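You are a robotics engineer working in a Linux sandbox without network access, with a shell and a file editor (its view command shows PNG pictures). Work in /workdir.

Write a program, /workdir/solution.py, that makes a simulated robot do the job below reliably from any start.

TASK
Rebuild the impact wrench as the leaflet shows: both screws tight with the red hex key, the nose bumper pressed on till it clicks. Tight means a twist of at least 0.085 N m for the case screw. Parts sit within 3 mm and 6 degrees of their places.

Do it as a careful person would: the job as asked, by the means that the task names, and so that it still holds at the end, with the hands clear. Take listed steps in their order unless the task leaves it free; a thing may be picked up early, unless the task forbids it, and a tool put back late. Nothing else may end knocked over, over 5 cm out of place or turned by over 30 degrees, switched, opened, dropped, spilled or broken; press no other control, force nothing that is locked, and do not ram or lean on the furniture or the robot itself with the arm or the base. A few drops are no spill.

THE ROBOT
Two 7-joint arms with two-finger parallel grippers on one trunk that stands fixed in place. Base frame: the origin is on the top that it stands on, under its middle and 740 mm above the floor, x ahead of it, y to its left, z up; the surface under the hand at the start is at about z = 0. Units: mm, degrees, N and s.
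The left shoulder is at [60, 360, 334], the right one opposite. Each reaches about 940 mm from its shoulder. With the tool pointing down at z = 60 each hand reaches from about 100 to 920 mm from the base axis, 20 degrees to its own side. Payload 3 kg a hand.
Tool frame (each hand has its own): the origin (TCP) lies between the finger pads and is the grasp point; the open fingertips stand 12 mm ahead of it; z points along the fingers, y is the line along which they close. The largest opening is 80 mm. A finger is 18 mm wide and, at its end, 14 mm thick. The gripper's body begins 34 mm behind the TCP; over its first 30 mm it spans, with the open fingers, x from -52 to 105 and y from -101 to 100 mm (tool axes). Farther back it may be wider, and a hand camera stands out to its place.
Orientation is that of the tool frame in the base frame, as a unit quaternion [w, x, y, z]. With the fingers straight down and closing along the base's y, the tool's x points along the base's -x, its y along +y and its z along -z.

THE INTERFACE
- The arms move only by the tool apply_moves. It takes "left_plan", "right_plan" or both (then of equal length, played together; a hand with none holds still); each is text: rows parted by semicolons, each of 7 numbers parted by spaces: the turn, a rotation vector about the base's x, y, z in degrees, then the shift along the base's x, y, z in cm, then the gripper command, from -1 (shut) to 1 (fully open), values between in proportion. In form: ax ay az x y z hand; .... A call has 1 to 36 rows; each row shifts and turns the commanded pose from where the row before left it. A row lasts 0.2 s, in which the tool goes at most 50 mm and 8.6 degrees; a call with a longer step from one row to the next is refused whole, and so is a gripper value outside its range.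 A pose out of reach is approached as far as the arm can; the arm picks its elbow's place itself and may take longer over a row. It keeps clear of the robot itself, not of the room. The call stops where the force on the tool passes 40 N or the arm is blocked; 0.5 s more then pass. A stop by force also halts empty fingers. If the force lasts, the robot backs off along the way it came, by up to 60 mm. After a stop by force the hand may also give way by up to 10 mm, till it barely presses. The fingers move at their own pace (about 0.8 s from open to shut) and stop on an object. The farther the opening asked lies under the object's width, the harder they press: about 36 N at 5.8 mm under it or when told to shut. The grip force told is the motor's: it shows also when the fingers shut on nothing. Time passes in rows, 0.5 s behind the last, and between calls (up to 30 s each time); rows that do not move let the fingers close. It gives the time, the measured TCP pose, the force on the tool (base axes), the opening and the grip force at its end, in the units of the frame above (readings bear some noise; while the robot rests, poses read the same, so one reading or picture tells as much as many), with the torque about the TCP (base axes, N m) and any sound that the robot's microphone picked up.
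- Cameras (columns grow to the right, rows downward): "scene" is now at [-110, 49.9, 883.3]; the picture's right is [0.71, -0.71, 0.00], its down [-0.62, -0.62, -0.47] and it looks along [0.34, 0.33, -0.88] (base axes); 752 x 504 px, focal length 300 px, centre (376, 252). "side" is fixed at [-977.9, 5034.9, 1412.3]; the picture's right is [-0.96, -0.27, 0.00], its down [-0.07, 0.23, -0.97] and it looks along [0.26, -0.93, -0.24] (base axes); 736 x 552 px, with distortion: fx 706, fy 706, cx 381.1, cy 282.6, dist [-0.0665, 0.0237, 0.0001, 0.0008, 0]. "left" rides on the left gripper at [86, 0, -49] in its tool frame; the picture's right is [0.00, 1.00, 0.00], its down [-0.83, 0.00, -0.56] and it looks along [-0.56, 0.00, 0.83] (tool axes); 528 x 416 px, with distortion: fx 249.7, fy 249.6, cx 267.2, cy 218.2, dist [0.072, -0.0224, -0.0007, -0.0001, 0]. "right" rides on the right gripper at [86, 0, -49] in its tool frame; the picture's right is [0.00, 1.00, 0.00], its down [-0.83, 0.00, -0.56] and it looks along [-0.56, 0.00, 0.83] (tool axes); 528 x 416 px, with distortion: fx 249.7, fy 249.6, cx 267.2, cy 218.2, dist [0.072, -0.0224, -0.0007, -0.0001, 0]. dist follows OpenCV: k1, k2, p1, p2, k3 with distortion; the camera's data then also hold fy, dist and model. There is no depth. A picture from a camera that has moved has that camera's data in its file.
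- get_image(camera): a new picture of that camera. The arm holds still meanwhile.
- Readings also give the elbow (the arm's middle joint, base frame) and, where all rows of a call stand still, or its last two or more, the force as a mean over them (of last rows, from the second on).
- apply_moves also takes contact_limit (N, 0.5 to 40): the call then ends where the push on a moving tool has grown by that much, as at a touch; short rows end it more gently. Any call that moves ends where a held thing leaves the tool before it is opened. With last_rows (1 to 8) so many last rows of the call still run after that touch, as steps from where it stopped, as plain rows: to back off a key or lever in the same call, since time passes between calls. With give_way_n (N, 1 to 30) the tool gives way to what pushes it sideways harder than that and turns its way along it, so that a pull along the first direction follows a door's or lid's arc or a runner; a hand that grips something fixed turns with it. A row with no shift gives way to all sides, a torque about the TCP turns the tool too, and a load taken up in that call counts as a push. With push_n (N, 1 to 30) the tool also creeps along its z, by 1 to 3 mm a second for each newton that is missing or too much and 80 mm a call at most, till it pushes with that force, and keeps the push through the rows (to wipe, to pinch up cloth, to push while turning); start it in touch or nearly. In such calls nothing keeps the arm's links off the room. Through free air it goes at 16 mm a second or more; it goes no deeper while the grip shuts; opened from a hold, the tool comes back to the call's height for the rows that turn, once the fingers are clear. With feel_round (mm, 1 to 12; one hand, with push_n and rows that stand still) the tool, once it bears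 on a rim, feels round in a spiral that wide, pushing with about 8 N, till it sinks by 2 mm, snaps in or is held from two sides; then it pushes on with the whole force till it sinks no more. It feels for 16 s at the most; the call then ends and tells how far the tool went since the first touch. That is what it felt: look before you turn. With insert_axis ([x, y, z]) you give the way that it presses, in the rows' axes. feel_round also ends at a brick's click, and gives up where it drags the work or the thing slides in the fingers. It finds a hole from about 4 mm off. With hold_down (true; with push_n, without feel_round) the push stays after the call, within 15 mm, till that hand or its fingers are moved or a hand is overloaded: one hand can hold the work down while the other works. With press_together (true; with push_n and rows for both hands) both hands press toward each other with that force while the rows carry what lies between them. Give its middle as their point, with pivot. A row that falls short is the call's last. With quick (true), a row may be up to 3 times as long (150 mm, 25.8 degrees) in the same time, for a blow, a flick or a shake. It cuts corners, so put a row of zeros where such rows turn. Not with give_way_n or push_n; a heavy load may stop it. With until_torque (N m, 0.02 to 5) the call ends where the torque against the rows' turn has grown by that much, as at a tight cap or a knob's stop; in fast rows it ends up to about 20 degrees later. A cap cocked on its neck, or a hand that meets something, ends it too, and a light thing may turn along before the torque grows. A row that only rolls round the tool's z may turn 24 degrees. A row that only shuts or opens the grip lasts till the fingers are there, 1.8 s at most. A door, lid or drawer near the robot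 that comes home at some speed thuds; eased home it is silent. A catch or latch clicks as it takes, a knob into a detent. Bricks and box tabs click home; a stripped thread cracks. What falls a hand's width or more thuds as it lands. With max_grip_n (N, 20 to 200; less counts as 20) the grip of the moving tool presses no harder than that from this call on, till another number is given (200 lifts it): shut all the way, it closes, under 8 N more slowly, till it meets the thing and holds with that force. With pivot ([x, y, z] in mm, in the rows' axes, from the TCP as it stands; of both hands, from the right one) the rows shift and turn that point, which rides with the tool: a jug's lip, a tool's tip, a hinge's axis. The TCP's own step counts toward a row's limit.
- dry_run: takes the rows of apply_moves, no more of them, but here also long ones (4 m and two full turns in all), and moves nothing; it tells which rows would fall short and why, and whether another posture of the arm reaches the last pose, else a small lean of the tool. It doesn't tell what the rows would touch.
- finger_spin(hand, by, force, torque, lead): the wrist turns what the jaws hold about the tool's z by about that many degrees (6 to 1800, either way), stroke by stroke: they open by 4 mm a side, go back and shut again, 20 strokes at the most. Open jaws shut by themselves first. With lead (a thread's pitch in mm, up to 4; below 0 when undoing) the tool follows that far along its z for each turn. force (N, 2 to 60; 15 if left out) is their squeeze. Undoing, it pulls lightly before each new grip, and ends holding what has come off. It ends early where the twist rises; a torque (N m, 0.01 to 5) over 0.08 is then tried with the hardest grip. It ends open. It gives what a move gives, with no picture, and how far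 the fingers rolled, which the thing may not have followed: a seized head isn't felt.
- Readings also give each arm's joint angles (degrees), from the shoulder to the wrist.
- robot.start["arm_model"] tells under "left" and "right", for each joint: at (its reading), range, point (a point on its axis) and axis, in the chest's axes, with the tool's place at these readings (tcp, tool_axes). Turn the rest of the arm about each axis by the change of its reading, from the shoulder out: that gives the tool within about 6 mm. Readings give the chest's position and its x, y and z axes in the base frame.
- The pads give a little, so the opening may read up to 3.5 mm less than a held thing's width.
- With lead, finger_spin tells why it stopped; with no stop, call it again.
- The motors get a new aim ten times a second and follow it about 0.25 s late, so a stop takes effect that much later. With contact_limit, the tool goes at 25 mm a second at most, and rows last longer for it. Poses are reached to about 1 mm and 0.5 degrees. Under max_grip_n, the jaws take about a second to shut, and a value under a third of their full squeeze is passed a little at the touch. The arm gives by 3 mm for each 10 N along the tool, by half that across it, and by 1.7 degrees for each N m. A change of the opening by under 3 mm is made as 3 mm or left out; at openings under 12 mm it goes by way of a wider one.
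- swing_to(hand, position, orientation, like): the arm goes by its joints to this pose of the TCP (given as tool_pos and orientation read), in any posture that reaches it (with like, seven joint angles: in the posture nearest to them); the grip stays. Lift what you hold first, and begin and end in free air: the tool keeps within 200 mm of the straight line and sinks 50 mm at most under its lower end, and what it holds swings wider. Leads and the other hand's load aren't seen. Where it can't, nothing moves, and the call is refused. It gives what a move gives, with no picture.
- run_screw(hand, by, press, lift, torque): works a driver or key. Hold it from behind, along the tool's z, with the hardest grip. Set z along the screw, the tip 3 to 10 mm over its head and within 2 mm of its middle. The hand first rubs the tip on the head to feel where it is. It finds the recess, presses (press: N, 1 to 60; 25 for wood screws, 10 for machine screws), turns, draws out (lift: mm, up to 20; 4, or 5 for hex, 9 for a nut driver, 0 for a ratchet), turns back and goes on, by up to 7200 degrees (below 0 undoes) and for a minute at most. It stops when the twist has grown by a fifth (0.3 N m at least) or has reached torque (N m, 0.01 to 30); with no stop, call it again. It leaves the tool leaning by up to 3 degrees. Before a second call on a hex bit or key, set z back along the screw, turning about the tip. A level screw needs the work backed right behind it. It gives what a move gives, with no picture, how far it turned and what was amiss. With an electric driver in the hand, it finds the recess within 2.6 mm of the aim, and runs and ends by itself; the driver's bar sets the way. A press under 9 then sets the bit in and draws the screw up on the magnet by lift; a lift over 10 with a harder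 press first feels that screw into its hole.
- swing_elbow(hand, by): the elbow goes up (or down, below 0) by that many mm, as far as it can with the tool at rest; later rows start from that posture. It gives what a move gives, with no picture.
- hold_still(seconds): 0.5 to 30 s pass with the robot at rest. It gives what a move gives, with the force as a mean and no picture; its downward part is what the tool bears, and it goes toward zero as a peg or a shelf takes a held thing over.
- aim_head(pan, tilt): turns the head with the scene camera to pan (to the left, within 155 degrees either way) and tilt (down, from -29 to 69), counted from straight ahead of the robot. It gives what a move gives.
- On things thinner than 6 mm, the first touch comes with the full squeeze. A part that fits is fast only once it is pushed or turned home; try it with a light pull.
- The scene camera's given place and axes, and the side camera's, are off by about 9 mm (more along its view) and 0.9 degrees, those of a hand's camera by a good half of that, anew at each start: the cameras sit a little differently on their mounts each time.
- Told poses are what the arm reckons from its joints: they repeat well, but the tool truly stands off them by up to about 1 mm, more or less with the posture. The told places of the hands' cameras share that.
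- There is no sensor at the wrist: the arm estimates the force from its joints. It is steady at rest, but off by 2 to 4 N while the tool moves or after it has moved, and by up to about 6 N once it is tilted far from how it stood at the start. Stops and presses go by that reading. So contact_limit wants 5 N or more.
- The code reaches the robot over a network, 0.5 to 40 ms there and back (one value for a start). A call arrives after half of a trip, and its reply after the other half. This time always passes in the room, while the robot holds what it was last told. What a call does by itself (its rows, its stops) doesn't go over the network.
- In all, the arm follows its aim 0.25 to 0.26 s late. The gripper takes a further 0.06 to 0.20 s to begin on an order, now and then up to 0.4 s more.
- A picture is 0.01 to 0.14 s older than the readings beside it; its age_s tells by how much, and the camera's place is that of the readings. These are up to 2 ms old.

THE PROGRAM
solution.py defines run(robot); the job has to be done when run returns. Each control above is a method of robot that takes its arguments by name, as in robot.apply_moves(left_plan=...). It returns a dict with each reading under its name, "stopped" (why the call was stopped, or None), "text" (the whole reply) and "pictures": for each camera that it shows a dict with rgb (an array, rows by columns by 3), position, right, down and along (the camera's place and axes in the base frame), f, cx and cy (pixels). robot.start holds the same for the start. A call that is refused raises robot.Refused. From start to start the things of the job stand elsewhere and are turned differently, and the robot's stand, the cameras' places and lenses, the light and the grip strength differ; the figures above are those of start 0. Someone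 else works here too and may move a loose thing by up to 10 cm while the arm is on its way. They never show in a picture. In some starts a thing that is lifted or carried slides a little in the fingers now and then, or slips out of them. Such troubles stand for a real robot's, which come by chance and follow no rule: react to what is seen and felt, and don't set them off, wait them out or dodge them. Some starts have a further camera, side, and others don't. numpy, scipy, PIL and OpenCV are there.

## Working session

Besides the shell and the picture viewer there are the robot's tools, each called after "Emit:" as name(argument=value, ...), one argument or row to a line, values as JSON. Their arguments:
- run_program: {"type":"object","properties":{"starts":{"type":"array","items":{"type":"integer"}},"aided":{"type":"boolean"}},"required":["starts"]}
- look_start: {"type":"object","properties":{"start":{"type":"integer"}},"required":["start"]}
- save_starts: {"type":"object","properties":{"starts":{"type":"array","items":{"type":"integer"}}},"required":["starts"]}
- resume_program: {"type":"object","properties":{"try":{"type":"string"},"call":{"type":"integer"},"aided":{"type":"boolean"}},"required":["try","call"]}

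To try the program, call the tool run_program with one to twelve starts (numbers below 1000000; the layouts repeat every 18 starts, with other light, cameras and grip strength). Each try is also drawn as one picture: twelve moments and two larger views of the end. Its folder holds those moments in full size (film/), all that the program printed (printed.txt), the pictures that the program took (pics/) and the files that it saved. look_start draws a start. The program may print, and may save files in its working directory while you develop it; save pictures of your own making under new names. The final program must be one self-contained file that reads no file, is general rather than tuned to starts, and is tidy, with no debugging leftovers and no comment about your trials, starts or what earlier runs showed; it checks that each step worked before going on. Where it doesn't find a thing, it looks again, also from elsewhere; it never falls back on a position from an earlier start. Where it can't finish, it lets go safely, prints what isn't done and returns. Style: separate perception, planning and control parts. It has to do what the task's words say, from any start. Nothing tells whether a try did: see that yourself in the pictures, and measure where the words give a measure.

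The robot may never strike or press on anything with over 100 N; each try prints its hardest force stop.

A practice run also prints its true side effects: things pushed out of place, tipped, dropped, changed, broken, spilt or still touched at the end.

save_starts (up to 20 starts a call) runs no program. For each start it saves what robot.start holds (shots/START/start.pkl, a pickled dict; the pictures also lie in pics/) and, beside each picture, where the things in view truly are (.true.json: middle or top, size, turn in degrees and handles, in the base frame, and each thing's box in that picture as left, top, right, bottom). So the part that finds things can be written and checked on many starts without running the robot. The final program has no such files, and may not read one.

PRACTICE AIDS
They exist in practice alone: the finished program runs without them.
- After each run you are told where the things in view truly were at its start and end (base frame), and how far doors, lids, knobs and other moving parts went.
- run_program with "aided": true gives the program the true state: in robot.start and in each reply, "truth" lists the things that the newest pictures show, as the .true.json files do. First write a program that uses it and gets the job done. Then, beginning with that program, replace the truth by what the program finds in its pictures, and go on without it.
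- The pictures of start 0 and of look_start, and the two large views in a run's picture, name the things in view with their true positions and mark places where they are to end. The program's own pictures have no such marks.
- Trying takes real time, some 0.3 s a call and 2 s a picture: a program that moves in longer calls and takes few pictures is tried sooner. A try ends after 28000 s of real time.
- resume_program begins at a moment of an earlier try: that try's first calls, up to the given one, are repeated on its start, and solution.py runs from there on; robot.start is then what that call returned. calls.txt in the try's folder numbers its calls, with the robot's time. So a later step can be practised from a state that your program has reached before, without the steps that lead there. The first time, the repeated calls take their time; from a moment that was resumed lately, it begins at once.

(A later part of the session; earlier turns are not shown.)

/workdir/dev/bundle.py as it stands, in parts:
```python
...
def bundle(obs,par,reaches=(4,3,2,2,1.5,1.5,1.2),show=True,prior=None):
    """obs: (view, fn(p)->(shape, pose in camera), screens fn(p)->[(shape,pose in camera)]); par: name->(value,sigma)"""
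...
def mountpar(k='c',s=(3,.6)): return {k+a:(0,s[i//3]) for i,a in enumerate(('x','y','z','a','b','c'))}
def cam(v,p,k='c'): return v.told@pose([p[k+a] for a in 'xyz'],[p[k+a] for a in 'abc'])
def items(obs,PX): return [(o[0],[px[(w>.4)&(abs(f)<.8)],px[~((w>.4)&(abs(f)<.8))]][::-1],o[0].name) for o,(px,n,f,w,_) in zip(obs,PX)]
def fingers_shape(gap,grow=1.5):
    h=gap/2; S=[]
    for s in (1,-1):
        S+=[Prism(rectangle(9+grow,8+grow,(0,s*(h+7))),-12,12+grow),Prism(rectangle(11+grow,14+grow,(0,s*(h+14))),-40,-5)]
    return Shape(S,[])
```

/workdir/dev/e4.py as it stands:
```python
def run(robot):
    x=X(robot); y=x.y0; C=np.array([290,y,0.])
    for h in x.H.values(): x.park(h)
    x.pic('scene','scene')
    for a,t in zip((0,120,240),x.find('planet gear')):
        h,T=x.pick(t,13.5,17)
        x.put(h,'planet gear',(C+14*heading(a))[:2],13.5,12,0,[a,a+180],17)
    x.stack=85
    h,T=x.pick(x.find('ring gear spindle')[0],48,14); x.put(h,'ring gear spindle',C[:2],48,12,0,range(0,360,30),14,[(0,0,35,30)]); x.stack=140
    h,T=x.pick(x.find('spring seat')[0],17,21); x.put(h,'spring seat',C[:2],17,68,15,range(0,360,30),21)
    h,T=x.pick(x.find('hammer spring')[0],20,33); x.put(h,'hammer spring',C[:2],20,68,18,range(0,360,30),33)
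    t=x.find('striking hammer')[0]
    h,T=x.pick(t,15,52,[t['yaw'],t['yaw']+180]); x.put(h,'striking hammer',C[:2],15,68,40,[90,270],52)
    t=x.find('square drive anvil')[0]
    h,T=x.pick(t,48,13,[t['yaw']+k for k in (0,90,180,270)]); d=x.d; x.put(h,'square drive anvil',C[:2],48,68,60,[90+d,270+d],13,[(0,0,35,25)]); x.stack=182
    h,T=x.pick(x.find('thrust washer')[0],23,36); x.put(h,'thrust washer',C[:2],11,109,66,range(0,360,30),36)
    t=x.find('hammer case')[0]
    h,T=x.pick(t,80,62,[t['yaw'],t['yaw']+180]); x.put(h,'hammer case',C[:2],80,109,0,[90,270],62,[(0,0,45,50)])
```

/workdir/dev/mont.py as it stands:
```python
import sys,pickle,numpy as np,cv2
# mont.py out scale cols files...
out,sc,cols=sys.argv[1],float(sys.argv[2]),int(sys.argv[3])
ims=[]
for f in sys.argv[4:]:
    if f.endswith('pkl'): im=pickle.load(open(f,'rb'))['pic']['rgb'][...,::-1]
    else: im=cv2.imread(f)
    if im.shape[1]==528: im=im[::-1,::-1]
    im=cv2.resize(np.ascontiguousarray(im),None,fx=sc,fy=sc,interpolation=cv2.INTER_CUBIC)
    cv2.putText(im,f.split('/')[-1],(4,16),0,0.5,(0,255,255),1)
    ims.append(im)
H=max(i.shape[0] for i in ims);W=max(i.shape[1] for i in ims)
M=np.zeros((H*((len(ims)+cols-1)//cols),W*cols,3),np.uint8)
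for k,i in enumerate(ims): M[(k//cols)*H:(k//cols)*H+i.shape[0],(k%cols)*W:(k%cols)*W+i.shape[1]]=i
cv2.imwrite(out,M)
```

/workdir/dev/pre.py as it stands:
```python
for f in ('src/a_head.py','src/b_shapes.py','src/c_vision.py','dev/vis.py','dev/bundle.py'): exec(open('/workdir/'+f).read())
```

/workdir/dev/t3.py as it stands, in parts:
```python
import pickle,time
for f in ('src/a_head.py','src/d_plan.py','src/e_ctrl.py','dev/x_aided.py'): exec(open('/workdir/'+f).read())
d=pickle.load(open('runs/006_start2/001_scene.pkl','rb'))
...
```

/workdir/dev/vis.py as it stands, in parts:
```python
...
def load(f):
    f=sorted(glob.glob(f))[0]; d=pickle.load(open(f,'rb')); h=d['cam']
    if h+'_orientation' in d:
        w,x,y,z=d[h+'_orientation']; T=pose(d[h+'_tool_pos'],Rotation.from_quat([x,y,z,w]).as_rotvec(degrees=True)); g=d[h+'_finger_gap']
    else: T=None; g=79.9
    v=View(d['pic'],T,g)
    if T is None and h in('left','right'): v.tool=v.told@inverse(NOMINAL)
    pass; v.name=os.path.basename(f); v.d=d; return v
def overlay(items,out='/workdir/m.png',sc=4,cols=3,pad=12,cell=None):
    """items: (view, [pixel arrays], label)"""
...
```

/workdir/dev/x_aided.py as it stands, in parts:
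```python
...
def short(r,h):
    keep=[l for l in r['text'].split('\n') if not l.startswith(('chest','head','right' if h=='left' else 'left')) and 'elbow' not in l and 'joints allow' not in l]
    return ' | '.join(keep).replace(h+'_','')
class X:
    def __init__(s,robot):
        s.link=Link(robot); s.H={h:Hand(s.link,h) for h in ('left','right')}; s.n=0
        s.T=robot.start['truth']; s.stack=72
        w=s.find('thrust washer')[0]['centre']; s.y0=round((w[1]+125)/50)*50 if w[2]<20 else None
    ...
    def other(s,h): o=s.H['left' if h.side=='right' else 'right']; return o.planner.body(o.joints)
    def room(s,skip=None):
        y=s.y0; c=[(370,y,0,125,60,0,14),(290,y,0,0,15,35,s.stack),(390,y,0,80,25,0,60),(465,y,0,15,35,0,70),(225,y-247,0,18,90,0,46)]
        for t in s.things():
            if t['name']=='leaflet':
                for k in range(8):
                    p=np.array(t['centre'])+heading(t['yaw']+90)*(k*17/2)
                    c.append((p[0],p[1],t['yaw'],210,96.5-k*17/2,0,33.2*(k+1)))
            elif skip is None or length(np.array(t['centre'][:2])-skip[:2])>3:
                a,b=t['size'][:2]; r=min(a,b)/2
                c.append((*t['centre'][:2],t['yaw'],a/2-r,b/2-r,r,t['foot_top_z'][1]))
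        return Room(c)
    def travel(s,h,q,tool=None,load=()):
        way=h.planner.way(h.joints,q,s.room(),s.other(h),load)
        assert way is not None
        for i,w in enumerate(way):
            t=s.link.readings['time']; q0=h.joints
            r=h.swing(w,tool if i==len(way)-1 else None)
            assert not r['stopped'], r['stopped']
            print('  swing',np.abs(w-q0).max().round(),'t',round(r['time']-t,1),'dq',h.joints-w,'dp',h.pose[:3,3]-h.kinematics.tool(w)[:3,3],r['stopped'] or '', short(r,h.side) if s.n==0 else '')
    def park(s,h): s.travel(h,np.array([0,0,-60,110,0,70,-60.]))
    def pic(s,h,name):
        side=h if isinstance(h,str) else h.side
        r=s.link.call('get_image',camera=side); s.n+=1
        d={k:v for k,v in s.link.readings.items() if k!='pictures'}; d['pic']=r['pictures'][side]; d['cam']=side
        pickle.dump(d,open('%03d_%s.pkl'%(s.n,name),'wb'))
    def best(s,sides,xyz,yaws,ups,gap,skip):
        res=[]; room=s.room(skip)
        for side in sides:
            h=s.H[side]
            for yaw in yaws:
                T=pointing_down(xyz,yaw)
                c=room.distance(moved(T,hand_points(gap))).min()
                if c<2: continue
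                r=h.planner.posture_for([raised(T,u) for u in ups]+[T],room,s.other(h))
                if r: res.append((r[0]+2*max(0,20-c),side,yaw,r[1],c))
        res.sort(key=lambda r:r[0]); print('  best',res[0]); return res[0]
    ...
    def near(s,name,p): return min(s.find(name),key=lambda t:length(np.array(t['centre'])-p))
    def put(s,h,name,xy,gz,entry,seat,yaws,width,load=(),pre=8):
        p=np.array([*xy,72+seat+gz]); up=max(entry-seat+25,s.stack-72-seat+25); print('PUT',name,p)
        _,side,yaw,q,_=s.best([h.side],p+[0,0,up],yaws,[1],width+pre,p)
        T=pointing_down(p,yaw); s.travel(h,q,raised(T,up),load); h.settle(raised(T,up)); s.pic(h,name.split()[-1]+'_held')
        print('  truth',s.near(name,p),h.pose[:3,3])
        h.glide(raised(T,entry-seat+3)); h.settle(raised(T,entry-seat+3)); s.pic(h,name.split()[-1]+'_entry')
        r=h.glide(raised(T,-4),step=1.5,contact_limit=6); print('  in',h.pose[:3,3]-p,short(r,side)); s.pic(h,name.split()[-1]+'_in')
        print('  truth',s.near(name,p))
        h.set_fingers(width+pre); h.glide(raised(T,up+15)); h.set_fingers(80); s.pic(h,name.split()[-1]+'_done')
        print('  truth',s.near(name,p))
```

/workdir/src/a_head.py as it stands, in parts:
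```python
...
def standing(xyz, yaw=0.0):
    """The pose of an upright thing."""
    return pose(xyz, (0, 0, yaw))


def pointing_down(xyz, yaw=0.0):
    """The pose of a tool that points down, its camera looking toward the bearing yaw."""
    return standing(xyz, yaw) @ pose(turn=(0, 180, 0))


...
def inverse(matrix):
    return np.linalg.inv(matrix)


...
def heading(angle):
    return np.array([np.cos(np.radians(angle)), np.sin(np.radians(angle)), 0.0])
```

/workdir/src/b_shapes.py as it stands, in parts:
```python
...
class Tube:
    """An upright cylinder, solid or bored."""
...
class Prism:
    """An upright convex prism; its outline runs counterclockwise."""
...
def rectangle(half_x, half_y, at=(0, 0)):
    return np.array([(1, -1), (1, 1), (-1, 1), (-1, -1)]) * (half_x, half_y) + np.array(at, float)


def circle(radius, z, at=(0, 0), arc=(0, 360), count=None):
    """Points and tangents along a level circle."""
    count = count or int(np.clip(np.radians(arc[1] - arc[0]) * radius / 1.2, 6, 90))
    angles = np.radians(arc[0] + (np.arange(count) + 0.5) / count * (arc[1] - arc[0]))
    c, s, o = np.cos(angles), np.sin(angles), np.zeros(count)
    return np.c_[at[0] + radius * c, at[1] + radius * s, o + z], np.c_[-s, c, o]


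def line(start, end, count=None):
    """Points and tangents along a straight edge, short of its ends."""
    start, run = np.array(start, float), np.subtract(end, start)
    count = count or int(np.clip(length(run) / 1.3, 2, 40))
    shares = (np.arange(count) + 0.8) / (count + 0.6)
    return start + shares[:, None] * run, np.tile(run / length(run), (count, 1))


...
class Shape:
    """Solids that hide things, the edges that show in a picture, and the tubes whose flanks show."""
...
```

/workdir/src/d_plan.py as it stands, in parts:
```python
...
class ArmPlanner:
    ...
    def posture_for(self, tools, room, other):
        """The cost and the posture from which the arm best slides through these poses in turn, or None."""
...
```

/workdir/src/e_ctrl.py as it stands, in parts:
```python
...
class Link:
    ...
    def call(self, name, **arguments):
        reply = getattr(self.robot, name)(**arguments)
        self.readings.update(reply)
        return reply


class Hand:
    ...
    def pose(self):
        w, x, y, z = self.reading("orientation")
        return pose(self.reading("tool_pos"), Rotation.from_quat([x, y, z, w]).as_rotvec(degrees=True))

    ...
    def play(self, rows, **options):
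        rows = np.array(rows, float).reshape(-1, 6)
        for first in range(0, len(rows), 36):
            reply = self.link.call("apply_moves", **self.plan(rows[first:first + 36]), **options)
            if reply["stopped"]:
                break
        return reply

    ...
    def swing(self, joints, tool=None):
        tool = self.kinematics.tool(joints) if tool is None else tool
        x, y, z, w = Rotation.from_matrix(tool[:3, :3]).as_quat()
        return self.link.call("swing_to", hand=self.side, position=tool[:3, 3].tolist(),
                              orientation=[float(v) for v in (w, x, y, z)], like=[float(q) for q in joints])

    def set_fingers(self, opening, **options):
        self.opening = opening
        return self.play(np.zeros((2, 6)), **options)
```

View /workdir/m.png

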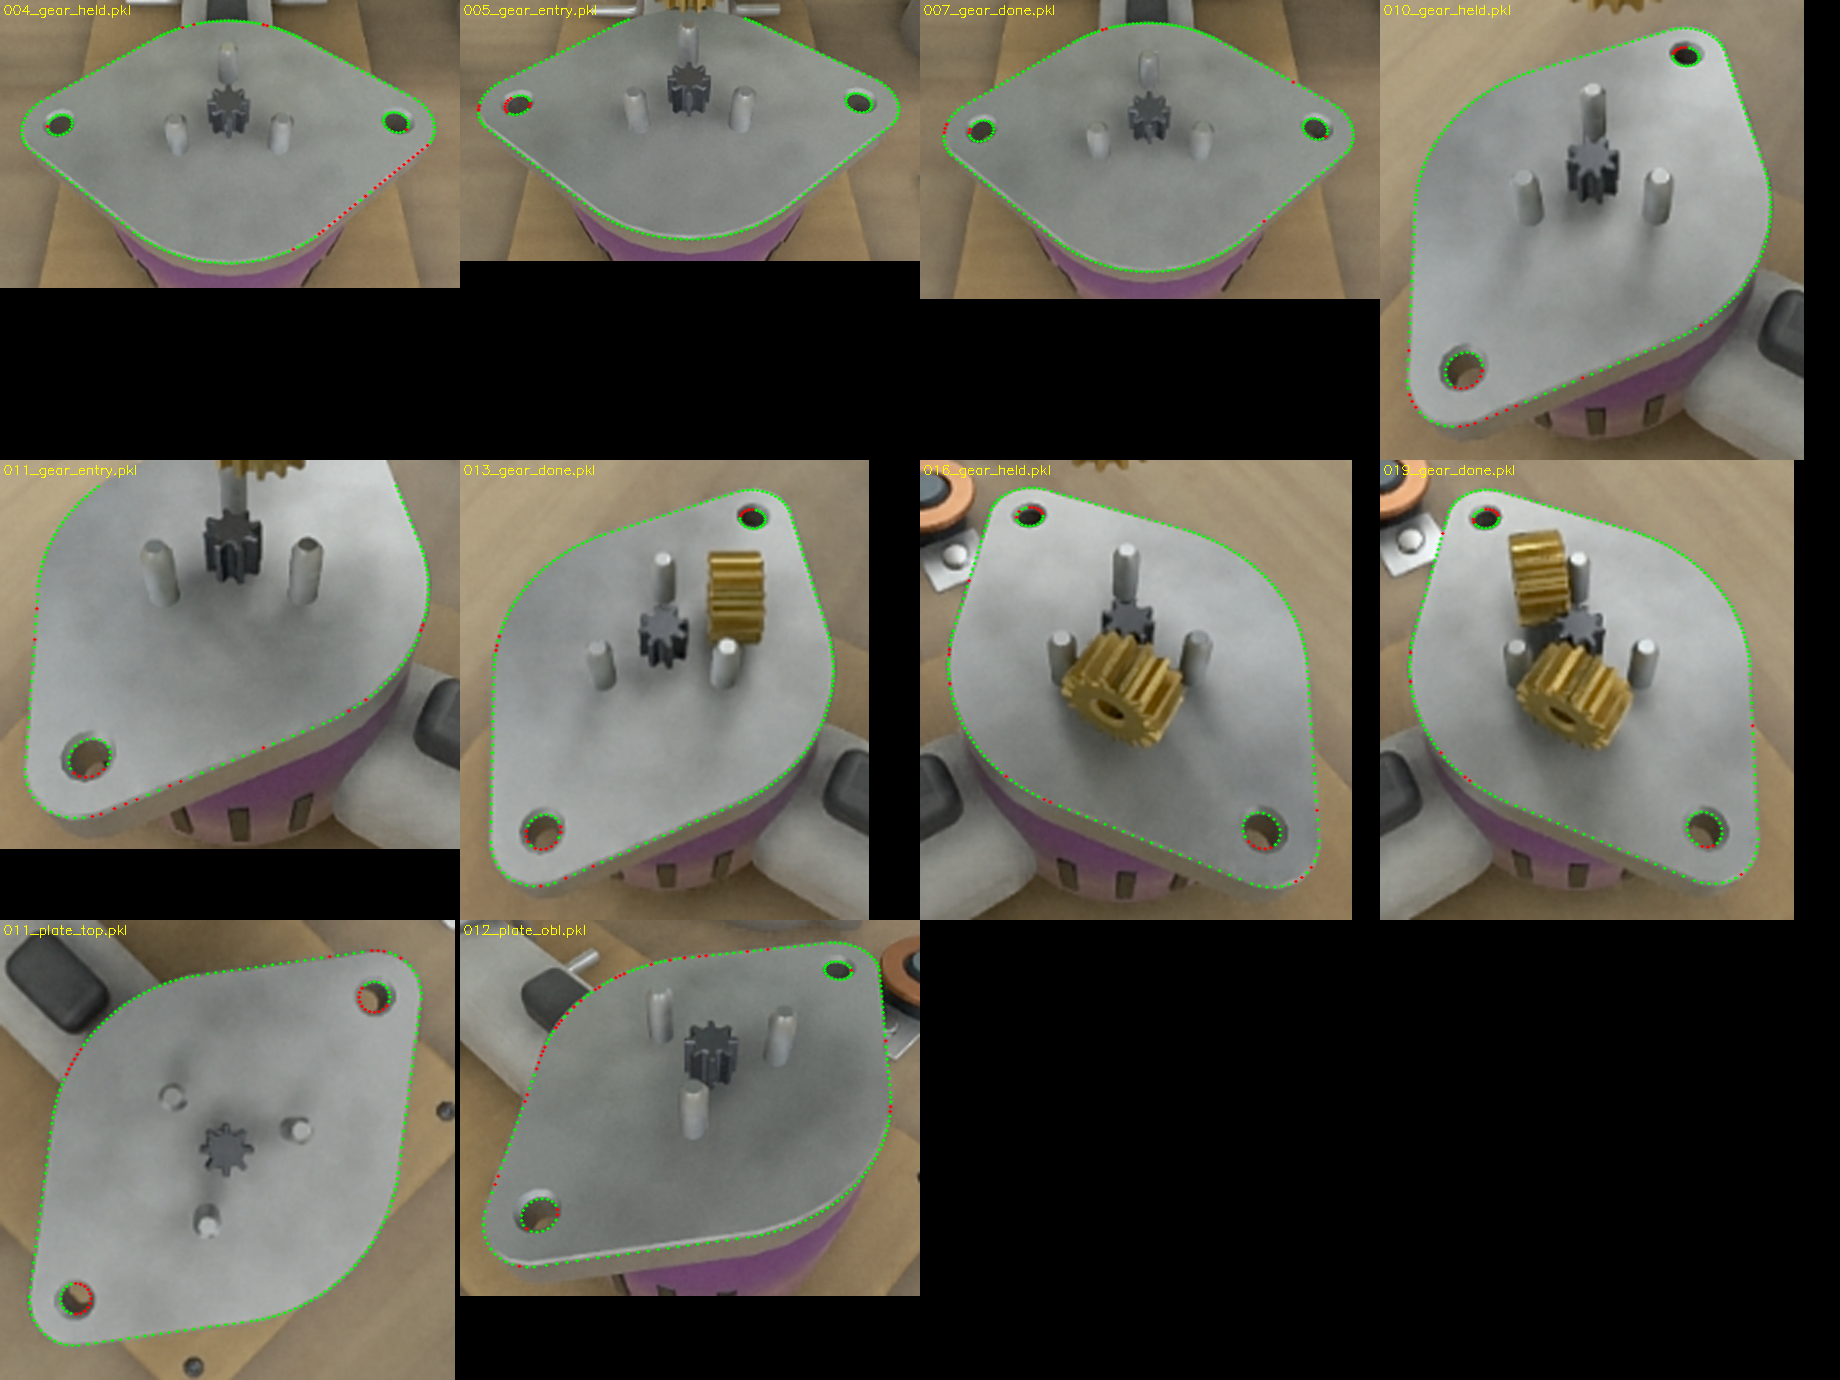

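```bash
cd /workdir && cat > dev/t6.py <<'EOF'
exec(open('/workdir/dev/pre.py').read())
def plate(p):
    R,r,d,hole=p.R,p.r,p.d,p.h
    a=np.degrees(np.arccos((R-r)/d)); e=[circle(R,-.5,arc=(-90+a,90-a),count=40),circle(R,-.5,arc=(90+a,270-a),count=40)]
    for s in (90,270):
        at=d*heading(s)[:2]; e+=[circle(r,-.5,at,arc=(s-a,s+a),count=14),circle(hole,-1,at,count=20),circle(p.h2,0,at,count=20)]
        for k in (a,-a): e.append(line(R*heading(s+k)-(0,0,.5),d*heading(s)+r*heading(s+k)-(0,0,.5),count=20))
    pins=[Tube(p.pr,0,p.ph-1,at=p.pc*heading(k)[:2]) for k in (0,120,240)]
    e+=[circle(p.pt,p.ph,t.at,count=10) for t in pins]
    return Shape([Tube(5.2,0,10)]+pins,e,pins)
V=[load('runs/007_start2/%03d*'%i) for i in (4,5,7,10,11,13,16)]+[load('runs/004_start2/%03d*'%i) for i in (11,12)]
def scr(v): return lambda p:[(fingers_shape(v.gap),inverse(cam(v,p))@v.tool),(Shape([Tube(10,3,15)],[]) if v.gap<30 else fingers_shape(v.gap),inverse(cam(v,p))@v.tool)]
obs=[(v,lambda p,v=v:(plate(p),inverse(cam(v,p))@standing((p.x,p.y,p.z),0)),scr(v)) for v in V]
par=dict(x=(285,5),y=(0,5),z=(70,5),R=(34,.5),r=(9,.5),d=(41,.5),h=(2.9,.5),h2=(4,.5),pr=(2.4,.5),ph=(12,1),pt=(1.6,.3),pc=(13.5,1),**mountpar())
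par.update(cx=(1.5,3),cy=(3.1,3),cz=(4.2,3),ca=(.46,.6),cc=(.5,.6))
obs=obs
p,PX=bundle(obs,par,reaches=(3,3,2,2,1.5,1.5))
# parts from run 004
st=json.load(open('shots/2/pics/000_scene.true.json'))['things']
def T0(n,i=0): t=[t for t in st if t['name']==n][i]; return t['centre'][0],t['centre'][1],t['yaw']
def gear(p):
    e=[circle(p.gb,10,count=16)]
    return Shape([Tube(8,0,10)],e+[circle(p.gr,10,count=40)])
def spindle(p):
    d=Tube(p.sR,0,p.sH); s=Tube(p.sr,p.sH,p.sh); t=Tube(p.tr,p.sh,67)
    return Shape([d,s,t],[circle(p.sR,p.sH,count=70),circle(p.sR,0,count=70),circle(p.sr,p.sh,count=24),circle(p.sr,p.sH,count=24),circle(p.tt,68,count=14)],[d,s,t])
def sector(r0,r1,a,c): return np.array([r0*heading(c-a)[:2]]+[r1*heading(c+k)[:2] for k in np.linspace(-a,a,5)]+[r0*heading(c+a)[:2]])
def hammer(p):
    d=Tube(p.hR,0,p.hH,p.hb); e=[circle(p.hR,p.hH-.4,count=70),circle(p.hb,p.hH-.5,count=24),circle(p.hR,0,count=70)]; S=[d]
    for c in (0,180):
        o=sector(p.l0,p.l1,p.la,c); S.append(Prism(o,p.hH,p.lH)); e+=[line((*a,p.lH),(*b,p.lH),count=6) for a,b in zip(o,np.roll(o,-1,0))]
    return Shape(S,e,[d])
def seat(p):
    f=Tube(p.fR,0,p.fH); h=Tube(p.ur,p.fH,12,p.ub)
    return Shape([f,h],[circle(p.fR,p.fH,count=60),circle(p.fR,0,count=60),circle(p.ur,p.uH,count=40),circle(p.ub,p.uH-.5,count=30)],[h])
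def anvil(p):
    w=rectangle(p.wx,p.wy); q=rectangle(p.q,p.q); c=Tube(p.cr,0,p.cH); s=Tube(p.ar,p.cH,p.aH)
    L=lambda o,z,n:[line((*a,z),(*b,z),count=n) for a,b in zip(o,np.roll(o,-1,0))]
    return Shape([Prism(w,0,p.wH),Prism(q,p.aH,48.5),c,s],L(w,p.wH,16)+L(w,0,16)+L(q,48,8)+[line((*k,p.aH),(*k,48),count=8) for k in q]+[circle(p.cr,p.cH,count=30),circle(p.ar,p.aH,count=30)],[s])
for nm,fn,ids,pp in (('planet gear',gear,(1,2),dict(gb=(3,.5),gr=(7.5,.5))),
  ('square drive anvil',anvil,(3,4),dict(wx=(5.5,1),wy=(23.5,1),wH=(6,1),q=(6.4,.5),cr=(11,.5),cH=(7,1),ar=(9,1),aH=(35,2))),
  ('ring gear spindle',spindle,(5,6),dict(sR=(27,1),sH=(15,2),sr=(7,.5),sh=(60,2),tr=(4,.5),tt=(3,.5))),
  ('striking hammer',hammer,(7,8),dict(hR=(26,1),hH=(20,1),hb=(7.5,1),l0=(14,1),l1=(26,1),la=(23,3),lH=(26.5,1))),
  ('spring seat',seat,(9,10),dict(fR=(18,1),fH=(3,1),ur=(10.7,1),ub=(7.5,1),uH=(12,.3)))):
    x,y,a=T0(nm); k=nm.split()[-1]
    par.update({k+'x':(x,.5),k+'y':(y,.5),k+'a':(a,.5)},**pp)
    for i in ids:
        v=load('runs/004_start2/%03d*'%i)
        obs.append((v,lambda p,v=v,fn=fn,k=k:(fn(p),inverse(cam(v,p))@standing((p[k+'x'],p[k+'y'],0),p[k+'a'])),scr(v)))
par.update({k:(p[k],par[k][1]) for k in p})
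p,PX=bundle(obs,par,reaches=(3,3,3,2,2,1.5,1.5))
it=items(obs,PX); overlay(it[4:5]+it[8:],cell=440,cols=4)
EOF
python3 dev/t6.py
```

```text
x=284.86(0.03)  y=0.16(0.03)  z=70.75(0.14)  R=33.56(0.11)  r=8.75(0.06)  d=40.74(0.13)  h=2.90(0.05)  h2=3.72(0.05)  pr=2.38(0.05)  ph=12.08(0.12)  pt=1.39(0.05)  pc=13.35(0.06)  cx=1.32(0.15)  cy=3.21(0.20)  cz=4.28(0.36)  ca=0.51(0.08)  cb=0.07(0.07)  cc=0.50(0.05)
match [0.73, 0.77, 0.73, 0.8, 0.75, 0.79, 0.75, 0.78, 0.68] rms 0.36
x=284.87(0.03)  y=0.18(0.03)  z=70.56(0.12)  R=33.40(0.09)  r=8.71(0.06)  d=40.55(0.11)  h=2.90(0.05)  h2=3.71(0.05)  pr=2.37(0.05)  ph=12.02(0.12)  pt=1.37(0.05)  pc=13.29(0.06)  cx=1.37(0.12)  cy=3.10(0.17)  cz=4.99(0.28)  ca=0.50(0.07)  cb=0.04(0.05)  cc=0.48(0.05)  gearx=487.63(0.14)  geary=206.93(0.10)  geara=170.00(0.50)  gb=2.63(0.13)  gr=7.09(0.09)  anvilx=506.17(0.13)  anvily=83.54(0.07)  anvila=147.06(0.36)  wx=5.54(0.16)  wy=23.52(0.14)  wH=7.50(0.35)  q=6.28(0.08)  cr=10.81(0.21)  cH=7.48(0.59)  ar=9.20(0.10)  aH=35.34(0.43)  spindlex=335.84(0.14)  spindley=144.22(0.07)  spindlea=-145.00(0.50)  sR=26.65(0.11)  sH=15.72(0.37)  sr=6.83(0.10)  sh=60.73(0.43)  tr=3.84(0.44)  tt=2.75(0.15)  hammerx=296.06(0.10)  hammery=279.19(0.09)  hammera=177.12(0.30)  hR=25.35(0.09)  hH=19.74(0.19)  hb=7.36(0.13)  l0=13.88(0.23)  l1=25.02(0.10)  la=23.33(0.37)  lH=26.97(0.17)  seatx=156.60(0.09)  seaty=127.04(0.13)  seata=157.00(0.50)  fR=17.66(0.09)  fH=3.16(0.24)  ur=10.04(0.10)  ub=7.27(0.12)  uH=12.53(0.18)
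match [0.73, 0.75, 0.72, 0.8, 0.73, 0.78, 0.76, 0.78, 0.69, 0.81, 0.63, 0.59, 0.64, 0.62, 0.69, 0.61, 0.68, 0.9, 0.65] rms 0.37
```

View /workdir/m.png

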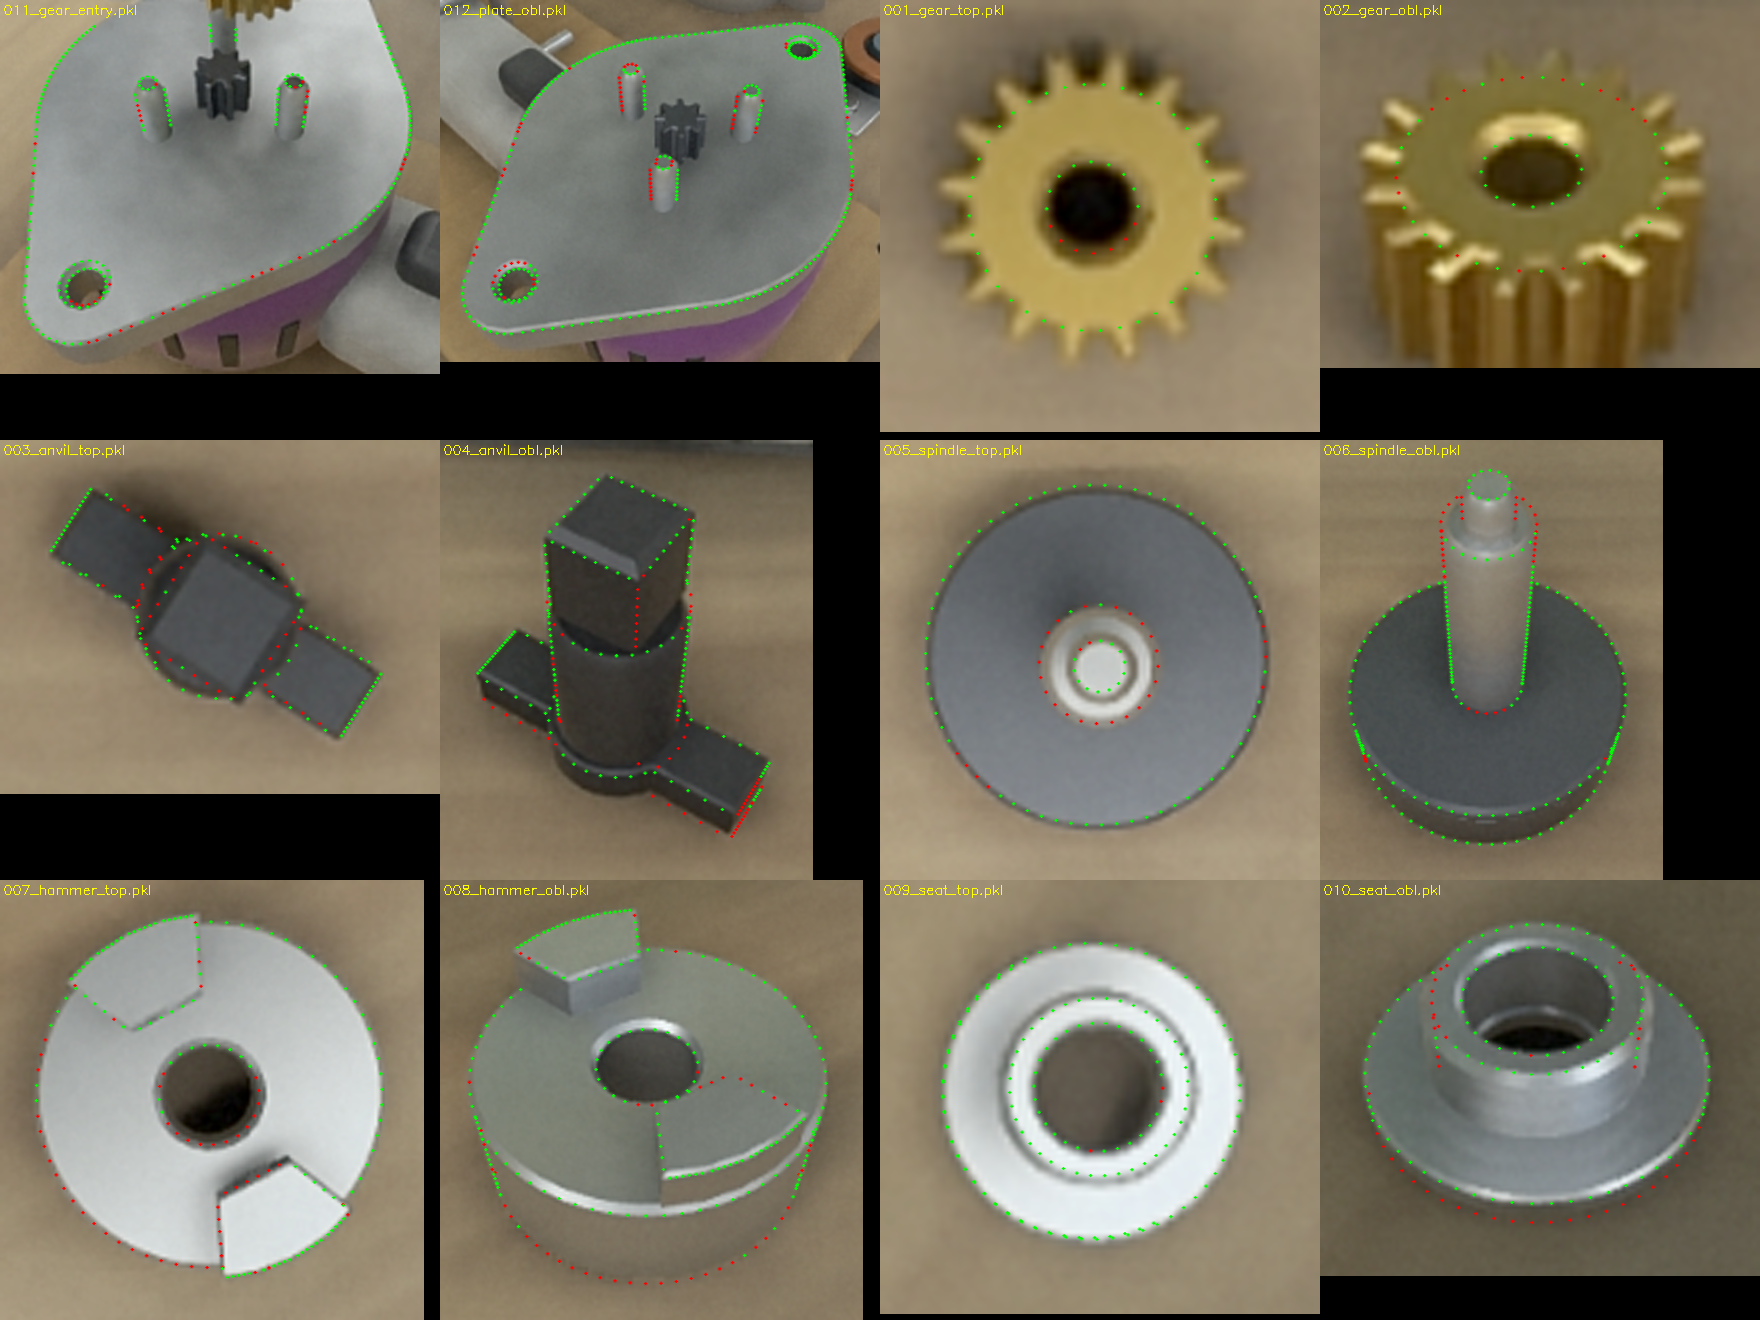

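```bash
cd /workdir && python3 - <<'EOF'
s=open('dev/x_aided.py').read()
s=s.replace("s.stack=72","s.stack=70").replace("(290,y,0,0,15,35,s.stack)","(285,y,0,0,15,35,s.stack)").replace("72+seat+gz","70+seat+gz").replace("s.stack-72","s.stack-70")
s=s.replace("""print('  truth',s.near(name,p))
        h.set_fingers(width+pre)""","""print('  truth',s.near(name,p))
        if h.pose[2,3]-p[2]>4:
            r=h.play(np.zeros((3,6)),push_n=10,feel_round=3); print('  feel',h.pose[:3,3]-p,short(r,side)); s.pic(h,name.split()[-1]+'_felt'); print('  truth',s.near(name,p))
        if hook: hook(h)
        h.set_fingers(width+pre)""").replace("load=(),pre=8):","load=(),pre=8,hook=None):")
s=s.replace("""            r=h.swing(w,tool if i==len(way)-1 else None)
""","""            try: r=h.swing(w,tool if i==len(way)-1 else None)
            except s.link.robot.Refused as e:
                print('  REFUSED',e,q0,w)
                for k in (1,2,3,4): r=h.swing(q0+(w-q0)*k/4)
""").replace("res.append((r[0]+","res.append((r[0]+0.05*np.abs(r[1]-h.joints).max()+")
s=s.replace("print('  swing',","if 0: print('  swing',")
open('dev/x_aided.py','w').write(s)
s=open('dev/e4.py').read().replace("290","285").replace("14*heading","13.5*heading")
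open('dev/e5.py','w').write(s)
EOF
cat src/a_head.py src/d_plan.py src/e_ctrl.py dev/x_aided.py dev/e5.py > solution.py
```

```text
(no output)
```

Emit:
run_program(
  starts=[2],
  aided=true,
)

```text
start 2: the program crashed; ended at 155 s after 149 calls; force stops 0; side effects: none; picture: runs/008_start2/film.png
truly, at the start (base frame, mm): planet gear middle [488.0, 207.0, 5.0], turned 170.0 degrees; planet gear middle [204.0, -68.0, 5.0], turned -76.0 degrees; planet gear middle [524.0, 251.0, 5.0], turned -5.0 degrees; ring gear spindle middle [336.0, 144.0, 34.0], turned -145.0 degrees; spring seat middle [157.0, 127.0, 6.0], turned 157.0 degrees; hammer spring middle [102.0, 217.0, 11.0], turned -16.0 degrees; striking hammer middle [296.0, 279.0, 13.0], turned 177.0 degrees; square drive anvil middle [506.0, 84.0, 25.0], turned 147.0 degrees; thrust washer middle [290.0, -125.0, 14.0], turned -90.0 degrees; hammer case middle [379.0, -139.0, 46.0], turned -172.0 degrees; case screw middle [225.0, -185.0, 40.0], turned -90.0 degrees; case screw middle [225.0, -235.0, 40.0], turned -90.0 degrees; nose bumper middle [349.0, -284.0, 6.0], turned -13.0 degrees; leaflet middle [648.0, -86.0, 133.0], turned -91.0 degrees; red hex key middle [225.0, -310.0, 62.0], turned 0.0 degrees
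truly, at the end (base frame, mm): planet gear middle [298.0, 0.0, 75.0], turned 81.0 degrees; planet gear middle [278.0, 12.0, 75.0], turned -16.0 degrees; planet gear middle [278.0, -12.0, 75.0], turned 84.0 degrees; ring gear spindle middle [285.0, 0.0, 104.0], turned -175.0 degrees; spring seat middle [285.0, -1.0, 93.0], turned 7.0 degrees; hammer spring middle [102.0, 217.0, 11.0], turned -16.0 degrees; striking hammer middle [296.0, 279.0, 13.0], turned 177.0 degrees; square drive anvil middle [506.0, 84.0, 25.0], turned 147.0 degrees; thrust washer middle [290.0, -125.0, 14.0], turned -90.0 degrees; hammer case middle [379.0, -139.0, 46.0], turned -172.0 degrees; case screw middle [225.0, -185.0, 40.0], turned -90.0 degrees; case screw middle [225.0, -235.0, 40.0], turned -90.0 degrees; nose bumper middle [349.0, -284.0, 6.0], turned -13.0 degrees; red hex key middle [225.0, -310.0, 62.0], turned 0.0 degrees; leaflet middle [648.0, -86.0, 133.0], turned -91.0 degrees
.1] | mean force: [0.69, 0.64, -0.08] | wrist_torque: [-0.04, 0.0, -0.08] | finger_gap: 21.4 | finger_force: 36.0 | joint angles: [66.8, 21.6, -13.3, 154.2, -132.0, -6.9, 6.8]
  up time: 129.4 | tool_pos: [156.6, 126.7, 87.5] | orientation: [-0.001, 1.0, -0.002, 0.001] | contact_force: [-0.1, -0.7, -1.5] | wrist_torque: [-0.01, -0.07, -0.15] | finger_gap: 21.4 | finger_force: 35.9 | joint angles: [110.4, 14.0, -51.9, 153.3, -148.3, -20.9, 29.2]
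PUT spring seat [285.   0. 102.]
  best (np.float64(8.657825484871942), 'left', 30, array([ 65.2,  -6.1,  -7.4, 151.1,  -1.4,  35.1,  89. ]), np.float64(30.0))
  REFUSED it found no way there; nothing moved [ 110.4   14.   -51.9  153.3 -148.3  -20.9   29.2] [ 86.6  -8.1 -21.3 136.5 -76.8   5.4  50.6]
  truth {'name': 'spring seat', 'centre': [285.0, 0.0, 171.0], 'size': [36.0, 36.0, 12.0], 'yaw': 7.0, 'tilt': 0, 'foot_top_z': [165.0, 178.0]} [284.8   0.1 182.1]
  in [ 0.2 -0.4  1.3] time: 150.7 | tool_pos: [285.2, -0.4, 103.3] | orientation: [-0.002, -0.261, 0.965, -0.002] | contact_force: [-0.4, -1.4, -0.5] | wrist_torque: [-0.02, 0.02, 0.06] | finger_gap: 21.4 | finger_force: 36.2 | joint angles: [63.9, 7.0, -5.5, 151.7, 2.6, 21.2, 86.3] | stopped in row 3 (left hand): the force on the tool changed by as much as was asked; the commanded pose now lies on the row's line, as far along as the tool got
  truth {'name': 'spring seat', 'centre': [285.0, -1.0, 93.0], 'size': [36.0, 36.0, 12.0], 'yaw': 7.0, 'tilt': 0, 'foot_top_z': [87.0, 99.0]}
  truth {'name': 'spring seat', 'centre': [285.0, -1.0, 93.0], 'size': [36.0, 36.0, 12.0], 'yaw': 7.0, 'tilt': 0, 'foot_top_z': [87.0, 99.0]}
PICK hammer spring [102. 217.  20.]
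Traceback (most recent call last):
  File "solution.py", line 547, in run
    h,T=x.pick(x.find('hammer spring')[0],20,33); x.put(h,'hammer spring',C[:2],20,68,18,range(0,360,30),33)
        ~~~~~~^^^^^^^^^^^^^^^^^^^^^^^^^^^^^^^^^^
  File "solution.py", line 510, in pick
    _,side,yaw,q,_=s.best(sides,p,yaws,[up],width+pre,p); h=s.H[side]
                   ~~~~~~^^^^^^^^^^^^^^^^^^^^^^^^^^^^^^^
  File "solution.py", line 507, in best
    res.sort(key=lambda r:r[0]); print('  best',res[0]); return res[0]
                                                ~~~^^^
IndexError: list index out of range
```

```bash
cd /workdir && cut -c1-260 runs/008_start2/printed.txt | grep -E "PICK|PUT|  in |feel|MOVED|REFUSED" ; cat dev/t_kin2.py; python3 - <<'EOF'
import json,numpy as np
for s in range(18):
    T=json.load(open(f'/workdir/shots/{s}/pics/000_scene.true.json'))['things']
    import pickle,glob
    al={}
    for f in glob.glob(f'/workdir/shots/{s}/pics/*.true.json'):
        for t in json.load(open(f))['things']: al[(t['name'],tuple(t['centre']))]=t
    o=[]
    for (n,c),t in al.items():
        rl=np.hypot(c[0]-60,c[1]-360); rr=np.hypot(c[0]-60,c[1]+360)
        if min(rl,rr)<290 and n.split()[-1] not in('screw','key'): o.append('%s(%d,%d) %d/%d'%(n.split()[-1],c[0],c[1],rl,rr))
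    print(s,len(al),o)
EOF
```

```text
PICK planet gear [488.  207.   13.5]
PUT planet gear [298.5   0.   83.5]
  in [ 0.3 -0.1  0.3] time: 28.2 | tool_pos: [298.8, -0.1, 83.8] | orientation: [0.001, 1.0, 0.003, 0.003] | contact_force: [0.6, -0.8, 0.5] | wrist_torque: [0.07, -0.1, 0.08] | finger_gap: 16.3 | finger_force: 36.1 | joint angles: [55.8, 11.2, 0.6, 150.1, -1.
PICK planet gear [204.  -68.   13.5]
PUT planet gear [278.2  11.7  83.5]
  in [-0.1  0.1  0. ] time: 57.8 | tool_pos: [278.2, 11.8, 83.5] | orientation: [0.0, 0.866, -0.501, 0.0] | contact_force: [1.2, -0.8, 0.8] | wrist_torque: [-0.06, 0.13, 0.0] | finger_gap: 16.0 | finger_force: 36.1 | joint angles: [40.2, 9.5, 15.9, 153.7, -8.8
PICK planet gear [524.  251.   13.5]
PUT planet gear [278.2 -11.7  83.5]
  in [ 0.6  0.1 -0.2] time: 87.5 | tool_pos: [278.9, -11.6, 83.3] | orientation: [0.0, 0.867, 0.498, 0.0] | contact_force: [0.2, -0.5, 2.5] | wrist_torque: [0.12, 0.02, 0.05] | finger_gap: 16.0 | finger_force: 36.2 | joint angles: [62.9, 11.2, -3.0, 150.1, 1.9
PICK ring gear spindle [336. 144.  48.]
PUT ring gear spindle [285.   0. 118.]
  in [0.3 0.1 0.7] time: 111.2 | tool_pos: [285.3, 0.1, 118.7] | orientation: [0.002, 0.966, 0.26, -0.003] | contact_force: [0.0, -0.3, -1.1] | wrist_torque: [-0.04, -0.07, 0.01] | finger_gap: 13.9 | finger_force: 35.8 | joint angles: [66.7, 4.3, -8.5, 151.9, 
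PICK spring seat [157. 127.  17.]
PUT spring seat [285.   0. 102.]
  REFUSED it found no way there; nothing moved [ 110.4   14.   -51.9  153.3 -148.3  -20.9   29.2] [ 86.6  -8.1 -21.3 136.5 -76.8   5.4  50.6]
  in [ 0.2 -0.4  1.3] time: 150.7 | tool_pos: [285.2, -0.4, 103.3] | orientation: [-0.002, -0.261, 0.965, -0.002] | contact_force: [-0.4, -1.4, -0.5] | wrist_torque: [-0.02, 0.02, 0.06] | finger_gap: 21.4 | finger_force: 36.2 | joint angles: [63.9, 7.0, -5.5, 
PICK hammer spring [102. 217.  20.]
import pickle,time
exec(open('/workdir/src/a_head.py').read()); exec(open('/workdir/src/d_plan.py').read())
np.set_printoptions(precision=1,suppress=True,linewidth=150)
d=pickle.load(open('/workdir/shots/0/start.pkl','rb'))
K={h:Kinematics(d['arm_model'][h],d['chest position']) for h in ('left','right')}
P={h:ArmPlanner(K[h]) for h in K}
room=Room([]); other=P['right'].body(np.array([0,0,-60,115,0,65,-30.]))
k=K['left'];pl=P['left']
for r in (134,150,172,190,210):
  for z in (13,40,80,127,200):
    best=None
    for yaw in range(0,360,30):
        T=pointing_down([60+r*0.61,360+r*0.79,z],yaw); q=k.postures(T,1)
        if len(q):
            c=pl.clearance(q,room,other,with_hand=False); i=np.argmax(np.minimum(c,30)+0.1*k.margin(q))
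            if best is None or c[i]>best[0]: best=(round(c[i]),yaw,len(q),q[i])
    print(r,z,best)
print('tilted')
for tilt in (10,20,30,40):
  for z in (40,100):
    res=[]
    for yaw in range(0,360,30):
      for sg in (1,-1):
        T=pointing_down([142,467,z],yaw)@pose(turn=(0,sg*tilt,0)); q=k.postures(T,1)
        if len(q):
            c=pl.clearance(q,room,other,with_hand=False); i=np.argmax(np.minimum(c,30)+0.1*k.margin(q))
            low=moved(T,hand_points(30))[:,2].min()
            res.append((round(c[i]),yaw,sg,round(low),len(q),q[i]))
    for x in sorted(res,key=lambda x:-x[0])[:3]: print(tilt,z,x)
0 11 ['seat(292,497) 269/887', 'hammer(270,278) 225/671', 'anvil(142,467) 134/831']
1 13 ['seat(264,209) 253/604', 'washer(290,-225) 628/266', 'case(117,-171) 534/197']
2 15 ['seat(157,127) 252/496', 'spring(102,217) 149/578', 'hammer(296,279) 249/681']
3 13 ['gear(178,-97) 471/288', 'gear(249,314) 194/699']
4 15 ['gear(267,423) 216/809', 'spindle(180,171) 223/544', 'spring(207,336) 148/711', 'hammer(295,260) 255/663']
5 15 ['spring(171,251) 155/621', 'hammer(179,139) 251/512', 'washer(290,-225) 628/266', 'bumper(100,-226) 587/139']
6 14 ['gear(261,234) 237/627', 'seat(277,176) 284/578', 'spring(137,122) 250/488', 'anvil(239,376) 179/757', 'case(79,-158) 518/202']
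7 15 ['gear(296,196) 287/604', 'gear(212,237) 195/616', 'hammer(89,198) 164/558', 'bumper(340,-304) 720/285']
8 15 ['spindle(186,225) 184/598', 'seat(264,419) 212/805', 'spring(204,332) 146/706', 'anvil(185,137) 255/512']
9 13 ['spindle(149,-251) 617/140', 'spring(83,73) 287/433', 'hammer(262,212) 250/606', 'anvil(158,281) 125/648', 'washer(290,-225) 628/266', 'case(166,-116) 487/266']
10 15 ['gear(192,-134) 511/261', 'spindle(114,147) 219/509', 'washer(290,-225) 628/266']
11 14 ['spindle(233,499) 221/876', 'hammer(236,314) 181/696', 'anvil(317,337) 258/742']
12 15 ['spring(219,326) 162/704']
13 15 ['spindle(172,-183) 554/209', 'seat(90,175) 187/535', 'anvil(247,140) 288/533', 'washer(290,-225) 628/266', 'bumper(322,-384) 788/263']
14 13 ['seat(205,315) 151/690', 'hammer(247,229) 228/617']
15 14 ['gear(164,170) 216/540', 'gear(286,190) 282/594', 'spindle(193,-236) 610/181', 'washer(290,-225) 628/266', 'case(155,-111) 480/266']
16 12 ['gear(122,195) 176/558', 'gear(277,173) 286/575', 'washer(290,-225) 628/266', 'bumper(156,-172) 540/211']
17 13 ['anvil(233,226) 218/611', 'washer(290,-225) 628/266', 'bumper(76,-153) 513/207']
```

```bash
cd /workdir && ls shots/*/pics/*side.png | head -20; cat > dev/e6.py <<'EOF'
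def run(robot):
    x=X(robot); L,R=x.H['left'],x.H['right']
    for h in x.H.values(): x.park(h)
    x.link.call('aim_head',pan=0,tilt=69); x.pic('scene','scene')
    x.link.call('aim_head',pan=80,tilt=69); x.pic('scene','scene')
    x.link.call('aim_head',pan=-80,tilt=69); x.pic('scene','scene')
    for h,p,yaw,lean in ((L,(330,150,260),205,0),(L,(330,150,300),205,35),(L,(120,380-700+640,480),250,25),(R,(330,-150,260),130,0),(R,(330,-150,300),150,35),(R,(350,60,260),135,0)):
        T=pointing_down(p,yaw)@pose(turn=(0,-lean,0))
        r=h.planner.posture_for([T,T],x.room(),x.other(h))
        if not r: print('none',p); continue
        if h is R and L.pose[1,3]<700: x.park(L)
        x.travel(h,r[1],T); x.pic(h,'base')
EOF
cat src/a_head.py src/d_plan.py src/e_ctrl.py dev/x_aided.py dev/e6.py > solution.py
```

```text
shots/0/pics/000_side.png
shots/1/pics/000_side.png
shots/10/pics/000_side.png
shots/11/pics/000_side.png
shots/12/pics/000_side.png
shots/13/pics/000_side.png
shots/14/pics/000_side.png
shots/15/pics/000_side.png
shots/16/pics/000_side.png
shots/17/pics/000_side.png
shots/2/pics/000_side.png
shots/3/pics/000_side.png
shots/4/pics/000_side.png
shots/5/pics/000_side.png
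shots/6/pics/000_side.png
shots/7/pics/000_side.png
shots/8/pics/000_side.png
shots/9/pics/000_side.png
```

Emit:
run_program(
  starts=[2],
  aided=true,
)

```text
start 2: the program ran to its end; ended at 30 s after 21 calls; force stops 0; side effects: none; picture: runs/009_start2/film.png
truly, at the start (base frame, mm): planet gear middle [488.0, 207.0, 5.0], turned 170.0 degrees; planet gear middle [204.0, -68.0, 5.0], turned -76.0 degrees; planet gear middle [524.0, 251.0, 5.0], turned -5.0 degrees; ring gear spindle middle [336.0, 144.0, 34.0], turned -145.0 degrees; spring seat middle [157.0, 127.0, 6.0], turned 157.0 degrees; hammer spring middle [102.0, 217.0, 11.0], turned -16.0 degrees; striking hammer middle [296.0, 279.0, 13.0], turned 177.0 degrees; square drive anvil middle [506.0, 84.0, 25.0], turned 147.0 degrees; thrust washer middle [290.0, -125.0, 14.0], turned -90.0 degrees; hammer case middle [379.0, -139.0, 46.0], turned -172.0 degrees; case screw middle [225.0, -185.0, 40.0], turned -90.0 degrees; case screw middle [225.0, -235.0, 40.0], turned -90.0 degrees; nose bumper middle [349.0, -284.0, 6.0], turned -13.0 degrees; leaflet middle [648.0, -86.0, 133.0], turned -91.0 degrees; red hex key middle [225.0, -310.0, 62.0], turned 0.0 degrees
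truly, at the end (base frame, mm): planet gear middle [488.0, 207.0, 5.0], turned 170.0 degrees; planet gear middle [204.0, -68.0, 5.0], turned -76.0 degrees; planet gear middle [524.0, 251.0, 5.0], turned -5.0 degrees; ring gear spindle middle [336.0, 144.0, 34.0], turned -145.0 degrees; spring seat middle [157.0, 127.0, 6.0], turned 157.0 degrees; hammer spring middle [102.0, 217.0, 11.0], turned -16.0 degrees; striking hammer middle [296.0, 279.0, 13.0], turned 177.0 degrees; square drive anvil middle [506.0, 84.0, 25.0], turned 147.0 degrees; thrust washer middle [290.0, -125.0, 14.0], turned -90.0 degrees; hammer case middle [379.0, -139.0, 46.0], turned -172.0 degrees; case screw middle [225.0, -185.0, 40.0], turned -90.0 degrees; case screw middle [225.0, -235.0, 40.0], turned -90.0 degrees; nose bumper middle [349.0, -284.0, 6.0], turned -13.0 degrees; leaflet middle [648.0, -86.0, 133.0], turned -91.0 degrees; red hex key middle [225.0, -310.0, 62.0], turned 0.0 degrees
```

```bash
cd /workdir && cat runs/009_start2/printed.txt; python3 dev/mont.py m1.png 0.85 3 runs/009_start2/*.pkl
```

```text
(no output)
```

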